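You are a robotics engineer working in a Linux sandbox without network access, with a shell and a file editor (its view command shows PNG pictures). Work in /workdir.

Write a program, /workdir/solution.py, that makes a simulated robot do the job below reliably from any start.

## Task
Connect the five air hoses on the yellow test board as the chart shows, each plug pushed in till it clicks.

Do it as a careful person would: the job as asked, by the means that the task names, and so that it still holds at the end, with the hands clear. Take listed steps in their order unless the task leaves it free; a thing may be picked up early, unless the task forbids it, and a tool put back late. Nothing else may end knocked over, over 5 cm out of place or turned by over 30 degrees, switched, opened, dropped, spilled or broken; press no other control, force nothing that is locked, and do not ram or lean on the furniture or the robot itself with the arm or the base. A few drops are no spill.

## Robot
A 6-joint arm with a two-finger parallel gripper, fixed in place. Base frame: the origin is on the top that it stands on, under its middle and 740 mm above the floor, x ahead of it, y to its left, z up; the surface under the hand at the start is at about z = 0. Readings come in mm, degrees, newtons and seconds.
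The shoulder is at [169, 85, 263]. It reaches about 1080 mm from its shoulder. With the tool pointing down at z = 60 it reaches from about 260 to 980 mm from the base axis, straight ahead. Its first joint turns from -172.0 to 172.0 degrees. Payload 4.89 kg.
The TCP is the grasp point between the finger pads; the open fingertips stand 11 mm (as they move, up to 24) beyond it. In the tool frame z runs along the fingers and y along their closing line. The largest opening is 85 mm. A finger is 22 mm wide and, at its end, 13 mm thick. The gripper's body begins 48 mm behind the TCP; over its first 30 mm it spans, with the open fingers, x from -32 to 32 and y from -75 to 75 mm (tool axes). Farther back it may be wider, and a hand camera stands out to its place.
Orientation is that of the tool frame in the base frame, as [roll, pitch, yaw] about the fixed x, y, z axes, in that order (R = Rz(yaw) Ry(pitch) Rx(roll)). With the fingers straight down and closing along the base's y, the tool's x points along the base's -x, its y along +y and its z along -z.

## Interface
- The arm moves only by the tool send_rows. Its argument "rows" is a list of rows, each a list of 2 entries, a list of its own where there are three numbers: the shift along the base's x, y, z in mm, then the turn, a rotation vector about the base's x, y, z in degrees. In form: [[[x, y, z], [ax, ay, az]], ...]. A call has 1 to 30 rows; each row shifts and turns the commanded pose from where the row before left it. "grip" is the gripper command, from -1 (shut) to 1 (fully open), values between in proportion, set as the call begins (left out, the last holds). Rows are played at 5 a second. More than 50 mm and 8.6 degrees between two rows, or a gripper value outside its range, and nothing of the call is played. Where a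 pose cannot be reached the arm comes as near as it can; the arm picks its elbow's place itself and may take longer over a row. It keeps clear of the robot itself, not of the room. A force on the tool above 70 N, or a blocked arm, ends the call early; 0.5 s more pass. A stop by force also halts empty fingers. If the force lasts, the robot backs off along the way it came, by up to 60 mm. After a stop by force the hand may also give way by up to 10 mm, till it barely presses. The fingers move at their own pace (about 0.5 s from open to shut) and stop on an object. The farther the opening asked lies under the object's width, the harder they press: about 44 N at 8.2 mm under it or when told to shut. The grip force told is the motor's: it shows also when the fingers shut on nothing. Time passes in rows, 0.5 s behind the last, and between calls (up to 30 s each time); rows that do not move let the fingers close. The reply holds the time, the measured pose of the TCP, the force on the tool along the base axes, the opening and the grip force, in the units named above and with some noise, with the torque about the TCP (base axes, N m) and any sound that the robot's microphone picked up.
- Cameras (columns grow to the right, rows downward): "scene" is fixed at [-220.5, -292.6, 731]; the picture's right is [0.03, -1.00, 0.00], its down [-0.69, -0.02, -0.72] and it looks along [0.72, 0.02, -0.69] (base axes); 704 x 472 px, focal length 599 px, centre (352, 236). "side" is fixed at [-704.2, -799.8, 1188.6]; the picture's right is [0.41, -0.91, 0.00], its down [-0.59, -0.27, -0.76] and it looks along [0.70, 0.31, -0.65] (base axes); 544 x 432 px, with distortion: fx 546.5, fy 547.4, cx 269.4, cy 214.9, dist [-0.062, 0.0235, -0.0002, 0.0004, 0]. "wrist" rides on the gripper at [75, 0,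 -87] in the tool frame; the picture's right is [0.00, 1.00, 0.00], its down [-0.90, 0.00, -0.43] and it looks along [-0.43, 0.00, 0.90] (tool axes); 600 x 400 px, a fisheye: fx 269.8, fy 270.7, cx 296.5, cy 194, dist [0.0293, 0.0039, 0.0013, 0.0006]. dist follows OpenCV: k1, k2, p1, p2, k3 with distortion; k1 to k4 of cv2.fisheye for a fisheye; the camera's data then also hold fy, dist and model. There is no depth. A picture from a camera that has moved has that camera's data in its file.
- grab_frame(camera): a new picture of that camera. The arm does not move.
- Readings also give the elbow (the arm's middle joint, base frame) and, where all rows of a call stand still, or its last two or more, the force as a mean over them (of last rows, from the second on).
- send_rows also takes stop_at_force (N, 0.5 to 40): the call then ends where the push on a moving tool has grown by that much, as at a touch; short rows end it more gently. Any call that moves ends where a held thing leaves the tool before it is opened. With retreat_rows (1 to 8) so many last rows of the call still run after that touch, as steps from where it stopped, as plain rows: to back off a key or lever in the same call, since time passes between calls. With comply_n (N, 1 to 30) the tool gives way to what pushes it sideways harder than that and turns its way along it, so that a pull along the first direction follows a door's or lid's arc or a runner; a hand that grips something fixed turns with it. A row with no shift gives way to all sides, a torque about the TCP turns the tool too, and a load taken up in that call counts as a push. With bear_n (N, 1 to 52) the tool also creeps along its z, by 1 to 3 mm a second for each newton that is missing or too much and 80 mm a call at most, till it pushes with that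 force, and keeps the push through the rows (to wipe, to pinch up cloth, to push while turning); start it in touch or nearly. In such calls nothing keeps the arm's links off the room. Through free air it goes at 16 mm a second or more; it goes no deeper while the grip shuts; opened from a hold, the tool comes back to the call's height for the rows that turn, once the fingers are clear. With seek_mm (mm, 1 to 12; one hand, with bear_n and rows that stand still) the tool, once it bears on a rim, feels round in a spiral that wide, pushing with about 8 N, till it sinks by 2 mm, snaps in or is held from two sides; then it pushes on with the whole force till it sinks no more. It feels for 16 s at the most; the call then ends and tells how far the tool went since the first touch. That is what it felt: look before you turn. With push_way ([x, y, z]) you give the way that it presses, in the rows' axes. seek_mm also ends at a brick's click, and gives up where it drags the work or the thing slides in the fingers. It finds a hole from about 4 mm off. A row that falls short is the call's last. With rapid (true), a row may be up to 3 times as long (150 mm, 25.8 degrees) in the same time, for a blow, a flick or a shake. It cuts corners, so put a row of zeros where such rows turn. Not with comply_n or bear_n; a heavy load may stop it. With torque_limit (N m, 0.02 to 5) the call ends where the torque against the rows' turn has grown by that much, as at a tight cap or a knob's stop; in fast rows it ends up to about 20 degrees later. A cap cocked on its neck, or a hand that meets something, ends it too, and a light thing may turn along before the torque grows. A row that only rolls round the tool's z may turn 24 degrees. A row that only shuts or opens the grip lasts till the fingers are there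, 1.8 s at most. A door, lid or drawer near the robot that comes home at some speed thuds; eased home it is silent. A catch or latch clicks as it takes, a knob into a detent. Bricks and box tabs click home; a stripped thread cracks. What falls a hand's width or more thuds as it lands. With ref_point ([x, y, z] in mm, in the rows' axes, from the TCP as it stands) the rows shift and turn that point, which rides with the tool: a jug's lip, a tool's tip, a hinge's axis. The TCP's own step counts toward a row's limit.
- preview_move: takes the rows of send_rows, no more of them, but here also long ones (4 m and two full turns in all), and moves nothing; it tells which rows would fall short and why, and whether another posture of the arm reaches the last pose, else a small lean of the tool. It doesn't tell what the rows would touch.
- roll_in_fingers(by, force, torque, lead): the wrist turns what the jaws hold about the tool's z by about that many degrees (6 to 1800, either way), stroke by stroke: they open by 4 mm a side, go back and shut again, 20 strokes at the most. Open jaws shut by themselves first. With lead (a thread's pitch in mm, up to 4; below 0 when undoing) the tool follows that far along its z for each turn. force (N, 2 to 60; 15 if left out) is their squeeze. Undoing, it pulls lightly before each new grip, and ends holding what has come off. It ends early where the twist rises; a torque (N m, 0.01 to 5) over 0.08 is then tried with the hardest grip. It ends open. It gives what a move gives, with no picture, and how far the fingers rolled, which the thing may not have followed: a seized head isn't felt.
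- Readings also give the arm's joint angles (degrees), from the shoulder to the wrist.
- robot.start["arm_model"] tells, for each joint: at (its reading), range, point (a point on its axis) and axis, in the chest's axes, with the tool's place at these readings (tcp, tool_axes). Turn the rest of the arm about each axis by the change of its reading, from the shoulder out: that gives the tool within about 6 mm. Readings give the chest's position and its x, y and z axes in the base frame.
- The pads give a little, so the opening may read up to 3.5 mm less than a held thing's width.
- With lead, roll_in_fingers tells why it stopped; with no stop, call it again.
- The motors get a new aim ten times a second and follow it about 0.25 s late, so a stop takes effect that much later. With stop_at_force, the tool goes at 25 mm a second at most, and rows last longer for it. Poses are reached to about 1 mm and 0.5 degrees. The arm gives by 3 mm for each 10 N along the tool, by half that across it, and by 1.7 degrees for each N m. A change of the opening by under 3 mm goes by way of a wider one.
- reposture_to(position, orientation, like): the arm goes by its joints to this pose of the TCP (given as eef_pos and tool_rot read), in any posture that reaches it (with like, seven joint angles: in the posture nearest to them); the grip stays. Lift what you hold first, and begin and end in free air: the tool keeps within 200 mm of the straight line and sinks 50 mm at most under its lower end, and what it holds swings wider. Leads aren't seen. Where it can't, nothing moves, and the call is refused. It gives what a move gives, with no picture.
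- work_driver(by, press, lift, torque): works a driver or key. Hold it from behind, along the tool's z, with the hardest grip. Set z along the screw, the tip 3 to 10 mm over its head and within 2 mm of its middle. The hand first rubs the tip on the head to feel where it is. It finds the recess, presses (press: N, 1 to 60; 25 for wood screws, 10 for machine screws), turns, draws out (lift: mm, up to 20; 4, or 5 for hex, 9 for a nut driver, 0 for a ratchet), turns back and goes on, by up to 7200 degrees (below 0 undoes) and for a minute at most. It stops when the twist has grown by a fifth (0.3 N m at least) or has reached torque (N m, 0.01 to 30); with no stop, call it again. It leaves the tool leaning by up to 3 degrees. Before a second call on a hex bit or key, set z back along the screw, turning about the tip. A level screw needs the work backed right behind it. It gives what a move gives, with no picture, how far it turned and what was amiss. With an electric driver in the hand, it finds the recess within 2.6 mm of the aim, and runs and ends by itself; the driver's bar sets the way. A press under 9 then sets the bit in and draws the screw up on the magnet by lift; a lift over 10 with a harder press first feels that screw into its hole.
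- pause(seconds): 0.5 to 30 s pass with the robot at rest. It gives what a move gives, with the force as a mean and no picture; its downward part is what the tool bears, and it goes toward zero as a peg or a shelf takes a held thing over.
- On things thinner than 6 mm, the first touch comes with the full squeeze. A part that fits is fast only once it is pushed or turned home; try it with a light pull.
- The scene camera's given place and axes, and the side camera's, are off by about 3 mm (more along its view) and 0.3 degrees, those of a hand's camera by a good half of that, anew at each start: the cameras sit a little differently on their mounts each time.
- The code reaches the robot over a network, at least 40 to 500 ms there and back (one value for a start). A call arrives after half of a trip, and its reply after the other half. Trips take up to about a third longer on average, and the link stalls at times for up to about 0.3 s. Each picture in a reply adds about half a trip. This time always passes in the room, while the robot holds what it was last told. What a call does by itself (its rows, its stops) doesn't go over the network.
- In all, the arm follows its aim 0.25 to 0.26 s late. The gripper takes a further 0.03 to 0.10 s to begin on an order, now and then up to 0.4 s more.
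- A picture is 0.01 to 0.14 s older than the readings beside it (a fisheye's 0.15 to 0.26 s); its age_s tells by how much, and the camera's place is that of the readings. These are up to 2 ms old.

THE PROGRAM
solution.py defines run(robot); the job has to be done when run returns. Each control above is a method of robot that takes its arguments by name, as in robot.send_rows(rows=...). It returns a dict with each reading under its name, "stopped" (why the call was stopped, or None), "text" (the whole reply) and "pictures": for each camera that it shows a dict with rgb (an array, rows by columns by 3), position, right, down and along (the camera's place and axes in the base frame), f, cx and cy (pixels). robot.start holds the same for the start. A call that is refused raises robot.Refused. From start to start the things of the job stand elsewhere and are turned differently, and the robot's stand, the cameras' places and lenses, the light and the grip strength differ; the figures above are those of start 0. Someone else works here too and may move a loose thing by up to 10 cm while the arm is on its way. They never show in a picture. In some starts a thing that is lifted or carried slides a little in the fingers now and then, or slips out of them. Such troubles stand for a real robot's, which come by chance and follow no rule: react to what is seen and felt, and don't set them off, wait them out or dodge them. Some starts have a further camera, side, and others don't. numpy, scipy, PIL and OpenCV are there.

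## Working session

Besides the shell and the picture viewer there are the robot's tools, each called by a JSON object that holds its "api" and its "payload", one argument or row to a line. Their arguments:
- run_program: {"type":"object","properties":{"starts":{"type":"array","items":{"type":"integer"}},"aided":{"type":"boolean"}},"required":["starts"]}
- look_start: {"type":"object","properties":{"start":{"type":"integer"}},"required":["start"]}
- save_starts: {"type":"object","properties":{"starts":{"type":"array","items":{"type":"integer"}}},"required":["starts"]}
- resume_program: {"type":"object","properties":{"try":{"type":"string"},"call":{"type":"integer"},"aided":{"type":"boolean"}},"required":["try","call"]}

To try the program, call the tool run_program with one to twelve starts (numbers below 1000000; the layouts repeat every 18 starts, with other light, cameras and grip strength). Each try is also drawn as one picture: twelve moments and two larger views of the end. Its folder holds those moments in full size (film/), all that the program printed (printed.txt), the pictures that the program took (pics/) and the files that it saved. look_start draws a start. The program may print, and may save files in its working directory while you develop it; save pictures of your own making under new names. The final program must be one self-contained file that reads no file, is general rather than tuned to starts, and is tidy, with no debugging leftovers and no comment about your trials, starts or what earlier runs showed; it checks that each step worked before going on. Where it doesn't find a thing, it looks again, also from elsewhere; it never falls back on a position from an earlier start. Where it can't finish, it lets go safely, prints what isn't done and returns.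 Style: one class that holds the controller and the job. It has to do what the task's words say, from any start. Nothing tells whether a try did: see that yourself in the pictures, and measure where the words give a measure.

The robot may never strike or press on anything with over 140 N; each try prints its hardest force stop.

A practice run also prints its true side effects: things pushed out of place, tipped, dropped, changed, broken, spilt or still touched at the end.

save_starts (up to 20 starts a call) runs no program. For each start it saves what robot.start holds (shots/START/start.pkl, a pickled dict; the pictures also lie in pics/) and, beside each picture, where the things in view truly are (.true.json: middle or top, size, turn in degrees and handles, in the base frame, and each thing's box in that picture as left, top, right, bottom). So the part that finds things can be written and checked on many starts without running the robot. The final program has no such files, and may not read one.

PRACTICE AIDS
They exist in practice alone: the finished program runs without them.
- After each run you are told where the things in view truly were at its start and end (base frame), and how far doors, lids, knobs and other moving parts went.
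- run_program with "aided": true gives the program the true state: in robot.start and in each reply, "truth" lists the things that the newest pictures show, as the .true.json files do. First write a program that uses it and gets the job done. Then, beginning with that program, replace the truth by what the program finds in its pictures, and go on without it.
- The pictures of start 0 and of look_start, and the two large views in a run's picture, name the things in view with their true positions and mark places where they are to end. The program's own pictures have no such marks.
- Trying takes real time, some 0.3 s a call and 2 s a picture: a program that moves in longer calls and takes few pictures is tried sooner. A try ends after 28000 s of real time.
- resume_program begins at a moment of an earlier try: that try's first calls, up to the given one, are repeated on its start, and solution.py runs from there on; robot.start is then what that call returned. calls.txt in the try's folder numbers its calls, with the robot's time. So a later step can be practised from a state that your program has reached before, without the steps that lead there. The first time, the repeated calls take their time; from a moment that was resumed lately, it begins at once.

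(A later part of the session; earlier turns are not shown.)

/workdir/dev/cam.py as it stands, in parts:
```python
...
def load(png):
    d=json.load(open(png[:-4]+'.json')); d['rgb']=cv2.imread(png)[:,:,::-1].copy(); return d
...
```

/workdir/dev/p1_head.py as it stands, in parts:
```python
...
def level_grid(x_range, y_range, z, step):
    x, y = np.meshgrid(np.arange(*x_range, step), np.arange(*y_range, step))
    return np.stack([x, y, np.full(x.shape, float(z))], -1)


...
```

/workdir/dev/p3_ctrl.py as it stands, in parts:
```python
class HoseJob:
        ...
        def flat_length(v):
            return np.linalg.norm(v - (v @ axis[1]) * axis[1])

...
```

```bash
cd /workdir; ls; ls dev runs; cat dev/p1_head.py
```

```text
dev
pics
runs
shots
solution.py
start0
dev:
ba.py
base.py
cam.py
mont.py
o1.py
p1_head.py
p3_ctrl.py
t_survey.py
tri.py

runs:
002_start9
003_start1
004_start1
005_start1
006_start1
007_start1
008_start1
"""Connect the five air hoses on the yellow test board as the air plan chart shows.

Lengths are in mm, angles in degrees. Once the board is found, all places are in its frame: the origin lies
on the table under valve 3, x runs toward the lift cylinder, y toward the chart and z up.
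"""
from itertools import combinations, product
from types import SimpleNamespace

import cv2
import numpy as np
from scipy.optimize import least_squares
from scipy.spatial.transform import Rotation

UP = np.array([0.0, 0.0, 1.0])

# The chart: which hose joins which valve to which port.
PLAN = {
    "yellow": ("valve 3", "VACUUM"),
    "orange": ("valve 2", "SWING B"),
    "red": ("valve 4", "LIFT UP"),
    "green": ("valve 1", "SWING A"),
    "blue": ("valve 5", "LIFT DOWN"),
}
# A connected hose arches in front of the sockets of these others, so they come first.
COMES_AFTER = {"yellow": (), "orange": ("yellow",), "red": (), "green": ("yellow", "orange"), "blue": ("red",)}
HUES = {"red": (-14, 12), "orange": (14, 36), "yellow": (40, 72), "green": (115, 170), "blue": (213, 232)}

# The board: the mouths of its sockets, and its solid parts as lowest and highest corners.
SOCKETS = {name: np.array(place, float) for name, place in {
    "valve 1": (-80, 0, 52), "valve 2": (-40, 0, 52), "valve 3": (0, 0, 52), "valve 4": (40, 0, 52),
    "valve 5": (80, 0, 52), "SWING A": (-285, 59, 58), "SWING B": (-235, 59, 58), "VACUUM": (-150, 69, 48),
    "LIFT UP": (170, 59, 58), "LIFT DOWN": (275, 59, 58)}.items()}
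BOARD_PARTS = np.array([
    [(-330, -47, 0), (330, 103, 6)], [(-110, -41, 0), (110, 49, 14)], [(-96, -38, 0), (96, 48, 44)],
    [(-310, 22, 0), (-210, 88, 50)], [(-210, 45, 0), (-190, 65, 38)], [(-174, 31, 0), (-126, 91, 40)],
    [(-126, 60, 0), (-88, 78, 32)], [(146, 24, 0), (299, 88, 50)], [(299, 50, 0), (330, 62, 34)]], float)
ROBOT_PLATE = np.array([(-120, -208, 0), (153, 140, 101)], float)

# A plug, along its axis from the middle of its square body toward the tip.
BODY_HALF = np.array([10.0, 7.0, 7.0])
TIP, TAIL = 23.0, -19.0
SEATED = 11.0
HOSE_RADIUS, HOSE_LENGTH = 3.2, 350.0

# The hand: the reach of the fingertips, the opening for a pick, and balls (x, y, z, radius) round its body.
FINGER_REACH, FINGER_HALF_WIDTH, FINGER_THICK = 24.3, 11.0, 13.0
PICK_OPENING = 26.0
HAND_BALLS = np.array([
    (0, 27, -28, 17), (0, -27, -28, 17), (0, 61, -42, 16), (0, -61, -42, 16), (0, 58, -68, 18), (0, -58, -68, 18),
    (0, 25, -65, 24), (0, -25, -65, 24), (0, 0, -75, 32), (0, 0, -105, 39), (0, 0, -135, 40), (0, 0, -165, 41),
    (0, 0, -200, 45), (0, 0, -242, 52), (0, 0, -270, 48), (85, 0, -100, 20), (55, 0, -114, 10),
    (-40, 0, -100, 25)], float)


def unit(v):
    return v / np.maximum(np.linalg.norm(v, axis=-1, keepdims=True), 1e-9)


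def heading(azimuth, dip=0.0):
    """The unit vector at this azimuth that dips so far below the level."""
    a, d = np.radians(azimuth), np.radians(dip)
    return np.stack(np.broadcast_arrays(np.cos(a) * np.cos(d), np.sin(a) * np.cos(d), -np.sin(d)), -1)


def azimuth_of(v):
    return np.degrees(np.arctan2(v[..., 1], v[..., 0]))


def wrap(angle):
    return (angle + 180.0) % 360.0 - 180.0


def turn(axis, angle):
    return Rotation.from_rotvec(np.asarray(axis, float) * angle, degrees=True).as_matrix()


def tool_axes(azimuth, tilt):
    """Tool axes as columns: the camera on the side of the azimuth, the fingers swung toward it by the tilt."""
    x, z = heading(azimuth, -tilt), heading(azimuth, 90.0 - tilt)
    return np.stack([x, np.cross(z, x), z], -1)


def box_distance(points, box):
    """Signed distance of points from an upright box."""
    beyond = np.maximum(box[0] - points, points - box[1])
    return np.linalg.norm(np.maximum(beyond, 0), axis=-1) + np.minimum(beyond.max(-1), 0)


def ramp(value, low, high):
    return np.clip((value - low) / (high - low), 0, 1)


def hose_curve(start, start_way, end, end_way, count=24):
    """The bow of a hose that leaves two places in given directions."""
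    t = np.linspace(0, 1, count)[:, None]
    for handle in range(40, 260, 10):
        curve = ((1 - t) ** 3 * start + 3 * t * (1 - t) ** 2 * (start + handle * start_way)
                 + 3 * t * t * (1 - t) * (end + handle * end_way) + t ** 3 * end)
        if np.linalg.norm(np.diff(curve, axis=0), axis=1).sum() >= HOSE_LENGTH:
            break
    return curve


def finger_points(opening):
    """Points on the outer ends of both fingers, in the tool frame."""
    inner = opening / 2
    return np.array([(x, side * y, z) for side in (-1, 1)
                     for y in (inner, inner + FINGER_THICK / 2, inner + FINGER_THICK)
                     for x in (-FINGER_HALF_WIDTH, -4, 4, FINGER_HALF_WIDTH)
                     for z in (FINGER_REACH, 17, 9, -8)], float)


def make_view(picture):
    """A picture with its camera, in the base frame."""
    u, _, v = np.linalg.svd(np.array([picture["right"], picture["down"], picture["along"]], float))
    return SimpleNamespace(
        rgb=np.ascontiguousarray(picture["rgb"]), position=np.array(picture["position"], float), axes=u @ v,
        focal=np.array([picture["f"], picture.get("fy", picture["f"])], float),
        centre=np.array([picture["cx"], picture["cy"]], float), fisheye=picture.get("model") == "fisheye",
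        dist=np.array(picture.get("dist", [0.0] * 5), float), colours={}, free=None)


def placed_view(view, origin, axes, mount):
    """The view in another frame, with the camera's mounting error (shift and turn) taken out."""
    position = view.position + mount[:3] @ view.axes
    return SimpleNamespace(**{**vars(view), "position": (position - origin) @ axes,
                              "axes": turn(mount[3:], 1.0) @ view.axes @ axes})


def project(view, points):
    q = (np.asarray(points, float) - view.position) @ view.axes.T
    k = view.dist
    if view.fisheye:
        r = np.maximum(np.hypot(q[..., 0], q[..., 1]), 1e-9)
        angle = np.arctan2(r, q[..., 2])
        s = angle * angle
        gain = angle * (1 + s * (k[0] + s * (k[1] + s * (k[2] + s * k[3])))) / r
    else:
        depth = np.maximum(q[..., 2], 1e-3)
        s = np.minimum((q[..., 0] ** 2 + q[..., 1] ** 2) / depth ** 2, 1.0)
        gain = (1 + s * (k[0] + s * (k[1] + s * k[4]))) / depth
    return q[..., :2] * gain[..., None] * view.focal + view.centre


def sight_line(view, points):
    return unit(np.asarray(points, float) - view.position)


def sample(view, image, points):
    """The values of an image of this view where the points appear; 0 outside it."""
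    uv = np.clip(project(view, points), -9999, 9999).astype(np.float32)
    flat = uv.reshape(-1, 2)
    grid = np.concatenate([flat, np.zeros((-len(flat) % 1024, 2), np.float32)]).reshape(-1, 1024, 2)
    values = cv2.remap(image, grid, None, cv2.INTER_LINEAR)
    return values.reshape(-1, *image.shape[2:])[:len(flat)].reshape(uv.shape[:-1] + image.shape[2:])


def level_grid(x_range, y_range, z, step):
    x, y = np.meshgrid(np.arange(*x_range, step), np.arange(*y_range, step))
    return np.stack([x, y, np.full(x.shape, float(z))], -1)


def hue_map(view, hues, pale=0.25, full=0.45):
    """For each pixel, from 0 to 1, how clearly it has a hue in this range."""
    if "hsv" not in view.colours:
        view.colours["hsv"] = cv2.cvtColor(view.rgb.astype(np.float32) / 255, cv2.COLOR_RGB2HSV)
    hue, saturation, value = cv2.split(view.colours["hsv"])
    inside = (hues[1] - hues[0]) / 2 - np.abs(wrap(hue - (hues[0] + hues[1]) / 2))
    return (ramp(inside, -2, 2) * ramp(saturation, pale, full) * ramp(value, 0.08, 0.2)).astype(np.float32)


def colour_map(view, colour):
    if colour not in view.colours:
        view.colours[colour] = hue_map(view, HUES[colour])
    return view.colours[colour]


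def spot_kernel(core, ring, step):
    """A filter that gives the mean over a disc less the mean over a ring round it."""
    half = int(np.ceil(ring[1] / step))
    r = np.hypot(*np.meshgrid(*[np.arange(-half, half + 1) * step] * 2))
    disc, band = ramp(core - r, -step, step), ramp(np.minimum(r - ring[0], ring[1] - r), -step, step)
    return (disc / disc.sum() - band / band.sum()).astype(np.float32)


def find_yellow_board(views):
    """The rough middle and direction (either way round) of the board, and how well it showed."""
    step = 10.0
    grid = level_grid((-1300, 1500), (-1400, 1400), 5, step)
    yellow = sum(sample(view, cv2.blur(hue_map(view, (34, 64)), (3, 3)), grid) for view in views)
    x, y = np.meshgrid(*[np.arange(-40, 41) * step] * 2)
    half = (BOARD_PARTS[0, 1] - BOARD_PARTS[0, 0]) / 2
    best = (0.0, None, None)
    for yaw in range(0, 180, 3):
        c, s, _ = heading(yaw)
        out = np.maximum(np.abs(x * c + y * s) - half[0], np.abs(y * c - x * s) - half[1])
        kernel = ((out < 0) * 1.0 - (out >= 0) * (out < 40) * 0.5) / (out < 0).sum()
        score = cv2.filter2D(yellow, -1, kernel.astype(np.float32))
        peak = np.unravel_index(score.argmax(), score.shape)
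        if score[peak] > best[0]:
            best = (float(score[peak]), grid[peak] * (1, 1, 0), float(yaw))
    return best


def match_sockets(view, middle, yaw):
    """Slide the pattern of the ten sockets over the blue spots in a view: score, origin and yaw."""
    step, reach = 1.5, 80
    blue = hue_map(view, (195, 226), 0.12, 0.35)
    kernel = spot_kernel(6.5, (9.5, 13), step)
    spots = {}
    for z in {place[2] for place in SOCKETS.values()}:
        grid = level_grid((-480, 480), (-480, 480), z, step) + middle
        spots[z] = np.clip(cv2.filter2D(sample(view, blue, grid), -1, kernel), 0, 0.5)
    best = (0.0, None, None)
    for guess in np.add.outer([yaw, yaw + 180], np.arange(-10, 10.1, 0.4)).ravel():
        axes = turn(UP, guess)
        total = 0
        for place in SOCKETS.values():
            column, row = np.round(((axes @ place)[:2] + 480) / step).astype(int)
            total = total + spots[place[2]][row - reach:row + reach + 1, column - reach:column + reach + 1]
        row, column = np.unravel_index(total.argmax(), total.shape)
        if total[row, column] > best[0]:
            best = (float(total[row, column]), middle + np.array([column - reach, row - reach, 0]) * step, guess)
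    return best


def find_bore(view, mouth):
    """The pixel of the dark bore in the blue ring of the socket near this place, or None."""
    step = 0.25
    grid = level_grid((-12, 12.1), (-12, 12.1), 0, step)
    if sample(view, view.free, mouth + grid[::16, ::16]).min() < 0.5:
        return None
    rgb = sample(view, view.rgb.astype(np.float32), mouth + grid)
    blueness = (rgb[..., 2] - rgb[..., 0]) / (rgb[..., 2] + rgb[..., 0] + 20)
    score = cv2.filter2D(blueness, -1, -spot_kernel(3.2, (4.3, 6.0), step))
    score[np.hypot(grid[..., 0], grid[..., 1]) > 5.5] = 0
    if score.max() < 0.1:
        return None
    weight = np.maximum(score - 0.85 * score.max(), 0)
    return project(view, mouth + (grid * weight[..., None]).sum((0, 1)) / weight.sum())


def free_pixels(view, opening):
    """1 where the hand camera sees past the hand and its lens's rim."""
    rows, columns = np.indices(view.rgb.shape[:2])
    right, down = (columns - view.centre[0]) / view.focal[0], (rows - view.centre[1]) / view.focal[1]
    hand = (down > 0.33) | ((down > 0.06) & (np.abs(right) < 0.11 + 0.0042 * opening + 0.55 * (down - 0.06)))
    return ((np.hypot(right, down) < 1.08) & ~hand).astype(np.float32)
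```

```bash
cd /workdir; cat dev/p3_ctrl.py; cat dev/t_survey.py; cat dev/o1.py
```

```text
class HoseJob:
    """Drives the arm and does the job."""

    def __init__(self, robot):
        self.robot = robot
        self.reading = robot.start
        self.origin, self.axes = np.zeros(3), np.eye(3)
        self.mount = np.zeros(6)
        self.board_found = False
        self.table_edge = None
        self.opening = float(robot.start["opening"])
        self.heard = ""
        self.seated = {}
        self.bows = {}
        self.read_arm(robot.start)

    # The arm's geometry

    def read_arm(self, start):
        model = start["arm_model"]
        point, axis = np.array(model["point"], float), np.array(model["axis"], float)
        point += start["chest position"]
        tcp = np.array(model["tcp"], float) + start["chest position"]

        def flat_length(v):
            return np.linalg.norm(v - (v @ axis[1]) * axis[1])

        self.arm = SimpleNamespace(
            pivot=point[0], side=(point[6] - point[0]) @ axis[1], upper=flat_length(point[3] - point[1]),
            fore=flat_length(point[4] - point[3]), wrist=np.linalg.norm(point[6] - point[5]),
            tool=np.linalg.norm(tcp - point[6]), ranges=np.delete(np.array(model["range"], float), 2, 0))

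    def wrist_axes(self, positions, fingers):
        """For TCP places and finger directions in the base frame: the wrist's place and the arm's axes there."""
        wrist = positions - self.arm.tool * fingers
        out = wrist - self.arm.pivot
        radius = np.maximum(np.hypot(out[:, 0], out[:, 1]), self.arm.side + 1)
        swing = azimuth_of(out) - np.degrees(np.arcsin(self.arm.side / radius))
        left = heading(swing + 90)
        return wrist, swing, left, unit(np.cross(left, fingers))

    def posture(self, positions, rotations):
        """Joint angles (elbow up), how many degrees the nearest is from its end, and balls round the arm."""
        arm = self.arm
        positions, rotations = positions @ self.axes.T + self.origin, self.axes @ rotations
        x, z = rotations[:, :, 0], rotations[:, :, 2]
        wrist, swing, left, back = self.wrist_axes(positions, z)
        ahead = heading(swing)
        knuckle = wrist + arm.wrist * back
        out, high = ((knuckle - arm.pivot) * ahead).sum(1), knuckle[:, 2] - arm.pivot[2]
        bend = np.arccos(np.clip((out ** 2 + high ** 2 - arm.upper ** 2 - arm.fore ** 2)
                                 / (2 * arm.upper * arm.fore), -1, 1))
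        lean = np.arctan2(out, high) - np.arctan2(arm.fore * np.sin(bend), arm.upper + arm.fore * np.cos(bend))
        pitch = np.arctan2(back[:, 2], -(back * ahead).sum(1))
        joints = np.degrees(np.stack([
            np.radians(wrap(swing)), lean, bend, lean + bend - pitch, np.arccos(np.clip((z * left).sum(1), -1, 1)),
            np.arctan2((x * np.cross(z, back)).sum(1), (x * back).sum(1))], 1))
        spare = np.minimum(joints - arm.ranges[:, 0], arm.ranges[:, 1] - joints)
        spare[:, 2] = np.minimum(spare[:, 2], joints[:, 2] - 14)
        spare[:, 4] = np.minimum(spare[:, 4], np.minimum(joints[:, 4], 180 - joints[:, 4]) - 18)
        elbow = arm.pivot + arm.upper * (np.sin(lean)[:, None] * ahead + np.cos(lean)[:, None] * UP)
        inner = knuckle - (arm.side - 7) * left
        balls = [knuckle + 40 * back, knuckle, (knuckle + wrist) / 2, (knuckle + inner) / 2, inner,
                 0.8 * inner + 0.2 * elbow, 0.6 * inner + 0.4 * elbow, 0.3 * inner + 0.7 * elbow]
        upper = [arm.pivot + 138 * left + part * (elbow - arm.pivot) for part in (0, 0.25, 0.5, 0.75)]
        return (joints, spare.min(1), (np.stack(balls, 1) - self.origin) @ self.axes,
                (np.stack(upper, 1) - self.origin) @ self.axes)

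    # Clearance

    def room_distance(self, points):
        """Distance of points from all that is fixed: table, board, seated plugs, chart, walls, the robot's foot."""
        base = points @ self.axes.T + self.origin
        column = np.hypot(base[..., 0] - self.arm.pivot[0], base[..., 1] - self.arm.pivot[1]) - 72
        distance = np.minimum(box_distance(base, ROBOT_PLATE), np.maximum(column, base[..., 2] - 340))
        distance = np.minimum(distance, points[..., 2])
        if not self.board_found:
            return distance
        x, y, z = points[..., 0], points[..., 1], points[..., 2]
        chart = np.maximum((108 + 0.3 * z - y) * 0.95, z - 270)
        distance = np.minimum(distance, np.minimum(chart, np.minimum(390 - y, 590 - x)))
        low = z < 170
        near, nearest = points[low], distance[low]
        for part in BOARD_PARTS:
            nearest = np.minimum(nearest, box_distance(near, part))
        for name, mouth in SOCKETS.items():
            top = mouth[2] + (SEATED - TAIL if name in self.seated else 0)
            off = np.hypot(near[:, 0] - mouth[0], near[:, 1] - mouth[1]) - 8.5
            nearest = np.minimum(nearest, np.maximum(off, near[:, 2] - top))
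        distance[low] = nearest
        return distance

    def clearances(self, positions, rotations, opening=PICK_OPENING):
        """For many poses: joints, spare joint travel, room at the fingertips and the rest, depth into hose bows."""
        joints, spare, arm_balls, upper_arm = self.posture(positions, rotations)
        fingers = positions[:, None] + finger_points(opening) @ rotations.transpose(0, 2, 1)
        hand = positions[:, None] + HAND_BALLS[:, :3] @ rotations.transpose(0, 2, 1)
        balls = np.concatenate([hand, arm_balls], 1)
        radii = np.concatenate([HAND_BALLS[:, 3], np.full(arm_balls.shape[1], 48.0)])
        body = (self.room_distance(balls) - radii).min(1)
        own = np.linalg.norm(hand[:, :, None] - upper_arm[:, None], axis=-1) - HAND_BALLS[:, 3, None] - 66
        brush = np.zeros(len(positions))
        for bow in self.bows.values():
            gap = np.linalg.norm(balls[:, :, None] - bow, axis=-1) - radii[:, None]
            tips = np.linalg.norm(fingers[:, ::7, None] - bow, axis=-1)
            brush += np.maximum(8 - np.minimum(gap.min(1), tips.min(1)), 0).sum(1) / 4
        return SimpleNamespace(joints=joints, spare=spare, tips=self.room_distance(fingers).min(1),
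                               body=np.minimum(body, own.min((1, 2))), brush=brush)

    def pose_costs(self, positions, rotations, tips=15.0, body=12.0, opening=PICK_OPENING):
        """A cost for each pose, infinite where the arm can't or mustn't go, and the joint angles."""
        room = self.clearances(np.asarray(positions), np.asarray(rotations), opening)
        cost = room.brush + 0.5 * np.maximum(12 - room.spare, 0) + 0.3 * np.maximum(25 - room.body, 0)
        return np.where((room.spare > 3) & (room.tips >= tips) & (room.body >= body), cost, np.inf), room.joints

    # Moving

    @property
    def pose(self):
        rotation = Rotation.from_euler("xyz", self.reading["tool_rot"], degrees=True).as_matrix()
        return (np.array(self.reading["eef_pos"], float) - self.origin) @ self.axes, self.axes.T @ rotation

    def send(self, rows, **options):
        self.reading = self.robot.send_rows(rows=rows, **options)
        self.heard += " " + str(self.reading.get("heard") or "")
        return self.reading["stopped"]

    def rest(self, rows=1, **options):
        return self.send([[[0, 0, 0], [0, 0, 0]]] * rows, **options)

    def set_opening(self, opening):
        self.opening = opening
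        self.rest(3, grip=opening / 42.5 - 1)

    def trace(self, poses, shift=30.0, swing=7.5):
        """Closely spaced poses along straight legs, rolling the wrist the way round that its range allows."""
        positions, rotations = [poses[0][0][None]], [poses[0][1][None]]
        rolls = self.posture(np.array([p for p, _ in poses]), np.array([r for _, r in poses]))[0][:, 5]
        for (p0, r0), (p1, r1), roll0, roll1 in zip(poses, poses[1:], rolls, rolls[1:]):
            t = np.linspace(0, 1, 61)[:, None]
            places, z = p0 + t * (p1 - p0), unit(r0[:, 2] + t * (r1[:, 2] - r0[:, 2]))
            back = self.wrist_axes(places @ self.axes.T + self.origin, z @ self.axes.T)[3] @ self.axes
            roll = np.radians(roll0 + t * (roll1 - roll0))
            x = np.cos(roll) * back + np.sin(roll) * np.cross(z, back)
            frames = np.stack([x, np.cross(z, x), z], -1)
            turns = np.degrees(np.arccos(np.clip(((frames[1:] * frames[:-1]).sum((1, 2)) - 1) / 2, -1, 1)))
            effort = np.r_[0, np.cumsum(np.maximum(turns / swing, np.linalg.norm(p1 - p0) / 60 / shift) + 1e-9)]
            marks = np.interp(np.linspace(0, effort[-1], int(effort[-1]) + 2)[1:], effort, np.arange(61))
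            low = np.minimum(marks.astype(int), 59)
            u, _, v = np.linalg.svd(frames[low] + (marks - low)[:, None, None] * (frames[low + 1] - frames[low]))
            positions.append(p0 + marks[:, None] / 60 * (p1 - p0))
            rotations.append(u @ v)
        return np.concatenate(positions), np.concatenate(rotations)

    def path_cost(self, poses):
        """Length plus brushing of a path; infinite if it comes closer to things than its own ends do."""
        positions, rotations = self.trace(poses, 20.0, 10.0)
        room = self.clearances(positions, rotations, self.opening)
        for values, wanted in ((room.spare, 3.0), (room.tips, 20.0), (room.body, 15.0)):
            if values.min() < min(wanted, values[0], values[-1]) - 1:
                return np.inf
        return 0.3 * len(positions) + 0.3 * room.brush.sum()

    def follow(self, poses, shift=30.0, swing=7.5, settle=1, **options):
        """Go through these poses; gives the reason if the move was stopped."""
        positions, rotations = self.trace([self.pose] + list(poses), shift, swing)
        shifts = np.diff(positions, axis=0) @ self.axes.T
        turns = Rotation.from_matrix(rotations[1:] @ rotations[:-1].transpose(0, 2, 1)).as_rotvec(degrees=True)
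        rows = [[s.tolist(), t.tolist()] for s, t in zip(shifts, turns @ self.axes.T)]
        rows += [[[0, 0, 0], [0, 0, 0]]] * settle
        for first in range(0, len(rows), 30):
            stopped = self.send(rows[first:first + 30], **options)
            if stopped:
                return stopped
        return None

    def move(self, poses, shift=30.0, swing=7.5, **options):
        stopped = self.follow(poses, shift, swing, **options)
        if stopped:
            raise RuntimeError(f"a move ended early ({stopped})")

    def route(self, start, goal):
        """The cheapest of a few ways between two poses: its cost and its poses."""
        ways = [[goal]]
        for height, forward in product((150, 230, 290), (0, 110)):
            over = [(np.array([p[0], min(p[1], -forward) if forward else p[1], max(p[2], height)]), r)
                    for p, r in (start, goal)]
            ways += [[over[0], over[1], goal], [over[0], goal], [over[1], goal]]
        costs = [self.path_cost([start] + way) for way in ways]
        if min(costs) == np.inf:
            for x, height, azimuth in product((-60, 120), (220, 300), (110, 180, 250)):
                ways.append([(np.array([x, -150.0, height]), tool_axes(azimuth, 0)), goal])
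                costs.append(self.path_cost([start] + ways[-1]))
        return min(costs), ways[int(np.argmin(costs))]

    def travel(self, poses, costs=0.0):
        """Take the empty hand to the handiest of these poses; gives its index."""
        if not len(poses):
            raise RuntimeError("no pose to go to")
        positions, rotations = np.array([p for p, _ in poses]), np.array([r for _, r in poses])
        total, joints = self.pose_costs(positions, rotations)
        total = total + costs + np.abs(joints[:, 5] - self.reading["joint angles"][-1]) / 40
        for index in np.argsort(total)[:6]:
            if total[index] < np.inf:
                cost, way = self.route(self.pose, poses[index])
                if cost < np.inf:
                    self.move(way, 35.0, 8.0, settle=2)
                    return index
        raise RuntimeError("no clear way for the arm")

    # Looking

    def placed(self, view):
        return placed_view(view, self.origin, self.axes, self.mount)

    def raw_look(self):
        view = make_view(self.robot.grab_frame(camera="wrist")["pictures"]["wrist"])
        view.free = free_pixels(view, self.reading["opening"])
        return view

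    def look(self):
        return self.placed(self.raw_look())

    @staticmethod
    def viewpoint(eye, target, azimuth):
        """The pose that puts the hand camera at the eye, with the target a little above the picture's middle."""
        sight = unit(np.asarray(target, float) - eye)
        y = unit(np.cross(sight, heading(azimuth)))
        z = turn(y, 14.0) @ sight
        rotation = np.stack([np.cross(y, z), y, z], -1)
        return eye - rotation @ (75.0, 0.0, -87.0), rotation

    def look_at(self, target, offsets, azimuths):
        """Move the hand camera to one of these offsets from the target; earlier entries are preferred."""
        choices = list(product(enumerate(offsets), enumerate(azimuths)))
        target = np.asarray(target, float)
        self.travel([self.viewpoint(target + offset, target, azimuth) for (_, offset), (_, azimuth) in choices],
                    np.array([4.0 * i + 2.0 * j for (i, _), (j, _) in choices]))

    def locate_board(self):
        """Find the board by its colour, then fix it, and the hand camera's mounting, by the sockets."""
        views = [make_view(picture) for picture in self.robot.start["pictures"].values()]
        position, rotation = self.pose
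        self.opening = PICK_OPENING
        self.move([(np.r_[position[:2], max(position[2], 340.0)], rotation)], 25.0, grip=PICK_OPENING / 42.5 - 1)
        for swing in (0, 50, -50, 100, -100):
            if swing:
                place = self.arm.pivot * (1, 1, 0) + 480 * heading(swing) + 350 * UP
                self.travel([(place, tool_axes(swing + 180, 15))])
                views += [self.raw_look(), make_view(self.robot.grab_frame(camera="scene")["pictures"]["scene"])]
            score, middle, yaw = find_yellow_board(views)
            if score < 0.15:
                continue
            inward = unit((self.arm.pivot - middle) * (1, 1, 0))
            self.look_at(middle + 50 * UP, [390 * UP + back * inward for back in (0, 70, 140, 220)],
                         (yaw - 90, yaw + 90))
            views.append(self.raw_look())
            score, origin, yaw = match_sockets(views[-1], middle, yaw)
            if score > 1.5:
                self.origin, self.axes, self.board_found = origin, turn(UP, yaw), True
                return self.calibrate()
        raise RuntimeError("the yellow board was not found")

    def calibrate(self):
        views = []
        for target, offset, azimuths in (
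                ((-190, 40, 52), (30, -40, 200), (270, 290, 250)), ((-10, 0, 52), (0, -120, 130), (270, 250, 290)),
                ((170, 40, 52), (-50, -40, 200), (250, 230, 210)), ((30, 0, 52), (-80, -20, 170), (180, 200, 160)),
                ((-40, 0, 52), (0, -20, 200), (90, 110, 130))):
            try:
                self.look_at(target, [np.add(offset, (back, -20 * up, 40 * up))
                                      for up in (0, 1, 2) for back in (0, -60, 60)], azimuths)
                views.append(self.raw_look())
            except RuntimeError:
                continue
        for _ in range(2):
            marks = [(view, mouth, find_bore(self.placed(view), mouth)) for view in views for mouth in SOCKETS.values()
                     if np.linalg.norm(self.placed(view).position - mouth) < 300]
            marks = [mark for mark in marks if mark[2] is not None]
            if len(marks) < 10:
                raise RuntimeError("too few of the board's sockets could be seen")

            def misfit(v):
                origin, axes = self.origin + v[:3], turn(UP, v[3]) @ self.axes
                errors = [project(placed_view(view, origin, axes, v[4:]), mouth) - pixel for view, mouth, pixel in marks]
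                return np.r_[np.ravel(errors) / 0.3, (self.origin[2] + v[2]) / 0.5, v[4:7] / 2.0, v[7:] / 0.2]

            fit = least_squares(misfit, np.r_[np.zeros(4), self.mount], loss="cauchy", f_scale=2.0, diff_step=None).x
            self.origin, self.axes, self.mount = self.origin + fit[:3], turn(UP, fit[3]) @ self.axes, fit[4:]
        self.note("calibration", len(marks), np.median(np.abs(misfit(np.r_[np.zeros(4), self.mount]))) * 0.3, self.origin, azimuth_of(self.axes[:, 0]), self.mount)

    def note(self, *things):
        print(f"[{self.reading['time_s']:.0f}]", *[np.round(t, 2).tolist() if isinstance(t, (np.ndarray, float)) else t for t in things])

def run(robot):
    import pickle, time
    j = HoseJob(robot); t=time.time()
    j.locate_board()
    V=[]
    for target,off,az in [((-130,-110,0),(0,-70,340),(270,)),((20,-110,0),(0,70,340),(270,)),((150,-110,0),(0,-70,340),(270,250))]:
        j.look_at(target,[np.add(off,(b,0,0)) for b in (0,-50,-100,50)],az); V.append(j.look()); j.note('pose',j.pose[0],j.reading['joint angles'],j.posture(j.pose[0][None],j.pose[1][None])[0][0])
    for v in V: v.colours={}
    pickle.dump(dict(V=V,origin=j.origin,axes=j.axes,mount=j.mount),open('survey.pkl','wb'))
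    print('real',time.time()-t)
import sys; sys.path.insert(0,'..')
from solution import *
import pickle,time
for i in range(18):
    d=pickle.load(open(f'../shots/{i}/start.pkl','rb'))
    V=[make_view(p) for k,p in d['pictures'].items()]
    t=time.time(); r=find_yellow_board(V); r2=find_yellow_board(V[:2]); r3=find_yellow_board(V[:1])
    j=HoseJob(SimpleNamespace(start=d)); q=j.posture(j.pose[0][None],j.pose[1][None])[0][0]
    print(i,[(round(x[0],2),x[1][:2].tolist(),x[2]) for x in (r,r2,r3)],round(time.time()-t,1),np.abs(q-np.delete(d['joint angles'],2)).max().round(2))
```

```bash
cd /workdir; python3 - <<'E'
import pickle, numpy as np
np.set_printoptions(precision=3,suppress=True)
for i in (0,4):
    d=pickle.load(open(f'shots/{i}/start.pkl','rb'))
    m=d['arm_model']
    for k,v in m.items(): print(k, np.array(v) if not isinstance(v,str) else v)
    print(d['eef_pos'],d['tool_rot'],d['joint angles'],d['chest position'],d['elbow'])
    print(d.keys())
E
cat dev/base.py dev/mont.py
```

```text
at [-52.05   9.29   0.   101.77 111.06  90.   -52.05]
range [[-170.  170.]
 [ -95.  112.]
 [   0.    0.]
 [   2.  164.]
 [ -66.  273.]
 [-170.  170.]
 [-175.  175.]]
point [[  60.     0.     0. ]
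 [ 168.8   84.9    0. ]
 [ 168.8   84.9    0. ]
 [ 107.7  -49.8  419.5]
 [ 332.7 -338.3  278.6]
 [ 432.8 -260.2  278.6]
 [ 494.3 -339.1  178.6]]
axis [[ 0.     0.     1.   ]
 [ 0.789  0.615  0.   ]
 [ 0.     0.     0.   ]
 [ 0.789  0.615  0.   ]
 [-0.789 -0.615  0.   ]
 [-0.615  0.789  0.   ]
 [ 0.     0.    -1.   ]]
slides [False False False False False False False]
tcp [ 494.3 -339.1   36.5]
tool_axes [[-1.  0.  0.]
 [ 0.  1.  0.]
 [ 0.  0. -1.]]
[494.3, -339.0, 299.4] [-180.0, 0.0, -180.0] [-52.1, 9.3, 0.0, 101.8, 111.1, 90.0, -52.1] [0.1, -0.0, 263.0] [109.2, -49.0, 679.6]
dict_keys(['stopped', 'text', 'time_s', 'eef_pos', 'tool_rot', 'force', 'torque', 'opening', 'grasp_force', 'joint angles', 'elbow', 'chest position', 'chest axes', 'pictures', 'arm_model'])
at [  1.07  -2.64   0.   114.19 111.56  90.     1.06]
range [[-170.  170.]
 [ -95.  112.]
 [   0.    0.]
 [   2.  164.]
 [ -66.  273.]
 [-170.  170.]
 [-175.  175.]]
point [[ 60.    0.    0. ]
 [ 57.4 138.    0. ]
 [ 57.4 138.    0. ]
 [ 40.3   6.6 424.6]
 [404.8  13.5 280.6]
 [402.4 140.4 280.6]
 [502.4 142.3 180.6]]
axis [[ 0.     0.     1.   ]
 [-0.019  1.     0.   ]
 [ 0.     0.     0.   ]
 [-0.019  1.     0.   ]
 [ 0.019 -1.     0.   ]
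 [-1.    -0.019 -0.   ]
 [ 0.     0.    -1.   ]]
slides [False False False False False False False]
tcp [502.5 142.3  38.5]
tool_axes [[-1. -0. -0.]
 [-0.  1.  0.]
 [ 0.  0. -1.]]
[502.5, 142.3, 301.4] [-180.0, 0.0, -180.0] [1.1, -2.6, 0.0, 114.2, 111.6, 90.0, 1.1] [0.1, 0.1, 263.0] [40.6, 10.5, 689.3]
dict_keys(['stopped', 'text', 'time_s', 'eef_pos', 'tool_rot', 'force', 'torque', 'opening', 'grasp_force', 'joint angles', 'elbow', 'chest position', 'chest axes', 'pictures', 'arm_model'])
import numpy as np, time, pickle
from scipy.spatial.transform import Rotation as Rot
def Rm(r): return Rot.from_euler('xyz',r['tool_rot'],degrees=True).as_matrix()
def tool(az,tilt):
    a=np.radians(az); t=np.radians(tilt); h=np.array([np.cos(a),np.sin(a),0]); up=np.array([0,0,1.])
    z=h*np.sin(t)-up*np.cos(t); x=h*np.cos(t)+up*np.sin(t)
    return np.stack([x,np.cross(z,x),z],1)
def grip(w): return w/42.5-1
class B:
    def __init__(s,robot):
        s.r=robot; s.last=robot.start
    @property
    def p(s): return np.array(s.last['eef_pos'])
    @property
    def R(s): return Rm(s.last)
    def send(s,rows,tag='',**kw):
        l=s.last=s.r.send_rows(rows=rows,**kw)
        extra={k:v for k,v in l.items() if k not in ('text','truth','pictures','time_s','eef_pos','tool_rot','force','mean force','torque','opening','grasp_force','joint angles','elbow',"joints allow a turn about the tool's z of",'chest position','chest axes') and v is not None}
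        print(tag,'->',l['eef_pos'],l['tool_rot'],'F',l.get('mean force',l['force']),'T',l['torque'],'op',l['opening'],l['grasp_force'],'t',l['time_s'],str(extra)[:150])
        return l
    def go(s,p,R=None,step=40,rot=8,hold=0,**kw):
        p=np.array(p,float); R=s.R if R is None else R
        d=p-s.p; w=Rot.from_matrix(R@s.R.T).as_rotvec(degrees=True)
        n=int(max(1,np.ceil(np.linalg.norm(d)/step),np.ceil(np.linalg.norm(w)/rot)))
        rows=[[(d/n).tolist(),(w/n).tolist()]]*n+[[[0,0,0],[0,0,0]]]*hold
        while rows:
            l=s.send(rows[:30],'go %s'%np.round(p,1),**kw); rows=rows[30:]
        return l
    def step(s,d,n=1,hold=0,**kw): return s.send([[list(map(float,d)),[0,0,0]]]*n+[[[0,0,0],[0,0,0]]]*hold,'step',**kw)
    def pic(s,c='wrist'):
        r=s.r.grab_frame(camera=c); return r
    def truth(s,col,c='scene'):
        r=s.pic(c)
        for t in r['truth']:
            if col in t['name']: print('   ',{k:v for k,v in t.items() if k not in('size','box')})
UP=np.array([0,0,1.])
def find(b,col,near):
    T=b.pic('scene')['truth']
    pl=min([t for t in T if t['name']==col+' hose plug'],key=lambda t:np.linalg.norm(np.array(t['centre'])-near)); ho=[t for t in T if t['name']==col+' air hose'][0]
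    c=np.array(pl['centre']); e=min(np.array(ho['corners']),key=lambda q:np.linalg.norm(q-c)); a=c-e; a/=np.linalg.norm(a)
    return c-a*2.5,a
def pick(b,C,a,th=42,far=60):
    az=np.degrees(np.arctan2(a[1],a[0])); pitch=np.degrees(np.arcsin(-a[2]))
    R=tool(az,90-th-pitch); loc=np.array([-5.3,0,20.3]) if pitch<10 else np.array([-3.,0,18])
    tcp=C-R@loc
    b.go(tcp-R[:,2]*far+[0,0,20],R,grip=grip(30),hold=1); b.pic()
    b.go(tcp-R[:,2]*10,R,hold=1)
    b.go(tcp,R,step=5,hold=1,stop_at_force=5)
    b.step([0,0,0],4,grip=-1); b.pic()
    return b.R.T@(C-b.p)
import sys,cv2,numpy as np
# usage: mont.py cols scale crop(x0,y0,x1,y1|-) files...
cols=int(sys.argv[1]); sc=float(sys.argv[2]); crop=sys.argv[3]; ims=[]
for f in sys.argv[4:]:
    im=cv2.imread(f)
    if crop!='-':
        x0,y0,x1,y1=map(int,crop.split(',')); im=im[y0:y1,x0:x1]
    im=cv2.resize(im,None,fx=sc,fy=sc,interpolation=cv2.INTER_CUBIC if sc>1 else cv2.INTER_AREA)
    cv2.putText(im,f.split('/')[-1][:-4],(3,14),0,0.5,(255,255,255),3); cv2.putText(im,f.split('/')[-1][:-4],(3,14),0,0.5,(0,0,0),1); ims.append(im)
h=max(i.shape[0] for i in ims); w=max(i.shape[1] for i in ims)
ims=[cv2.copyMakeBorder(i,0,h-i.shape[0],0,w-i.shape[1],0) for i in ims]
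while len(ims)%cols: ims.append(np.zeros_like(ims[0]))
cv2.imwrite('/tmp/a.png',np.vstack([np.hstack(ims[i:i+cols]) for i in range(0,len(ims),cols)]))
```

View /workdir/start0/pics/000_scene.png

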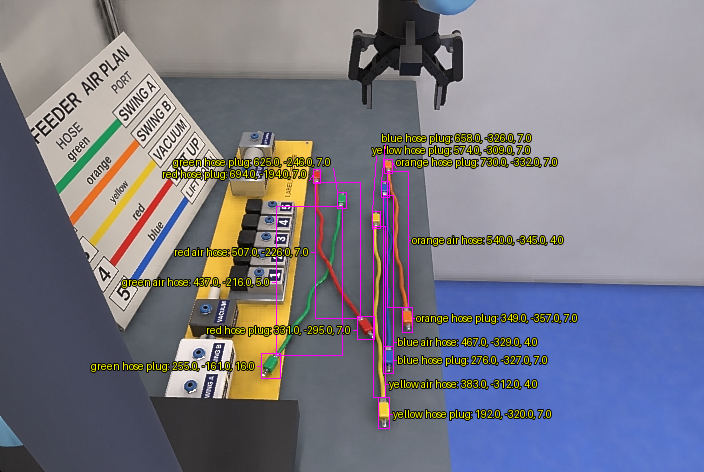

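```bash
cd /workdir/dev; python3 - <<'E'
s=open('p3_ctrl.py').read()
s=s.replace('''        self.arm = SimpleNamespace(
            pivot=point[0], side=(point[6] - point[0]) @ axis[1], upper=flat_length(point[3] - point[1]),
            fore=flat_length(point[4] - point[3]), wrist=np.linalg.norm(point[6] - point[5]),
            tool=np.linalg.norm(tcp - point[6]), ranges=np.delete(np.array(model["range"], float), 2, 0))''','''        self.arm = SimpleNamespace(
            pivot=point[0], side=(point[5] - point[0]) @ axis[1], upper=flat_length(point[3] - point[1]),
            fore=flat_length(point[4] - point[3]), wrist=abs((tcp - point[5]) @ axis[5]),
            tool=abs((tcp - point[5]) @ axis[6]), ranges=np.delete(np.array(model["range"], float), 2, 0))''')
open('p3_ctrl.py','w').write(s)
s=open('p1_head.py').read()
s=s.replace('''    grid = level_grid((-1300, 1500), (-1400, 1400), 5, step)
''','''    grid = level_grid((-1300, 1300), (-1300, 1300), 5, step)
    in_reach = np.hypot(grid[..., 0], grid[..., 1]) < 880
''').replace('''        score = cv2.filter2D(yellow, -1, kernel.astype(np.float32))
''','''        score = cv2.filter2D(yellow, -1, kernel.astype(np.float32)) * in_reach
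''')
open('p1_head.py','w').write(s)
E
cat p1_head.py p3_ctrl.py t_survey.py > ../solution.py; python3 o1.py
```

```text
0 [(1.23, [500.0, -100.0], 0.0), (0.79, [500.0, -100.0], 0.0), (0.48, [500.0, -100.0], 0.0)] 3.7 0.04
1 [(1.26, [500.0, -100.0], 0.0), (0.74, [490.0, -110.0], 0.0), (0.42, [480.0, -110.0], 0.0)] 3.1 0.06
2 [(1.43, [0.0, 490.0], 90.0), (0.95, [0.0, 490.0], 90.0), (0.44, [10.0, 510.0], 90.0)] 3.0 0.14
3 [(1.29, [10.0, 500.0], 90.0), (0.93, [0.0, 500.0], 90.0), (0.45, [10.0, 520.0], 90.0)] 2.9 0.09
4 [(1.27, [730.0, 140.0], 0.0), (0.8, [720.0, 140.0], 0.0), (0.43, [720.0, 140.0], 0.0)] 2.9 0.05
5 [(1.4, [10.0, 490.0], 90.0), (0.89, [0.0, 510.0], 90.0), (0.45, [10.0, 520.0], 90.0)] 2.9 0.08
6 [(0.98, [0.0, 510.0], 90.0), (0.46, [0.0, 520.0], 90.0), (0.46, [0.0, 520.0], 90.0)] 2.9 0.05
7 [(1.49, [10.0, 490.0], 90.0), (0.98, [10.0, 480.0], 90.0), (0.54, [10.0, 490.0], 90.0)] 2.9 0.07
8 [(1.31, [0.0, 490.0], 90.0), (0.87, [0.0, 490.0], 90.0), (0.38, [0.0, 530.0], 87.0)] 2.9 0.07
9 [(1.33, [490.0, -100.0], 0.0), (0.9, [490.0, -100.0], 0.0), (0.54, [490.0, -100.0], 0.0)] 2.9 0.05
10 [(1.44, [780.0, 100.0], 0.0), (0.95, [780.0, 100.0], 0.0), (0.53, [790.0, 100.0], 0.0)] 2.9 0.1
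11 [(1.2, [770.0, 90.0], 0.0), (0.65, [770.0, 90.0], 0.0), (0.51, [770.0, 100.0], 0.0)] 2.9 0.06
12 [(1.39, [720.0, 90.0], 0.0), (0.87, [720.0, 90.0], 0.0), (0.46, [720.0, 80.0], 0.0)] 3.0 0.06
13 [(1.02, [0.0, 490.0], 90.0), (0.53, [0.0, 490.0], 90.0), (0.53, [0.0, 490.0], 90.0)] 2.8 0.09
14 [(0.84, [0.0, 480.0], 90.0), (0.72, [830.0, -290.0], 132.0), (0.27, [0.0, 490.0], 90.0)] 2.8 0.05
15 [(1.31, [0.0, 480.0], 90.0), (0.79, [0.0, 480.0], 90.0), (0.55, [30.0, 470.0], 90.0)] 2.8 0.05
16 [(1.38, [780.0, 90.0], 0.0), (0.85, [770.0, 90.0], 0.0), (0.49, [770.0, 90.0], 0.0)] 2.8 0.05
17 [(0.94, [0.0, 490.0], 90.0), (0.59, [830.0, -290.0], 132.0), (0.38, [10.0, 500.0], 90.0)] 2.9 0.03
```

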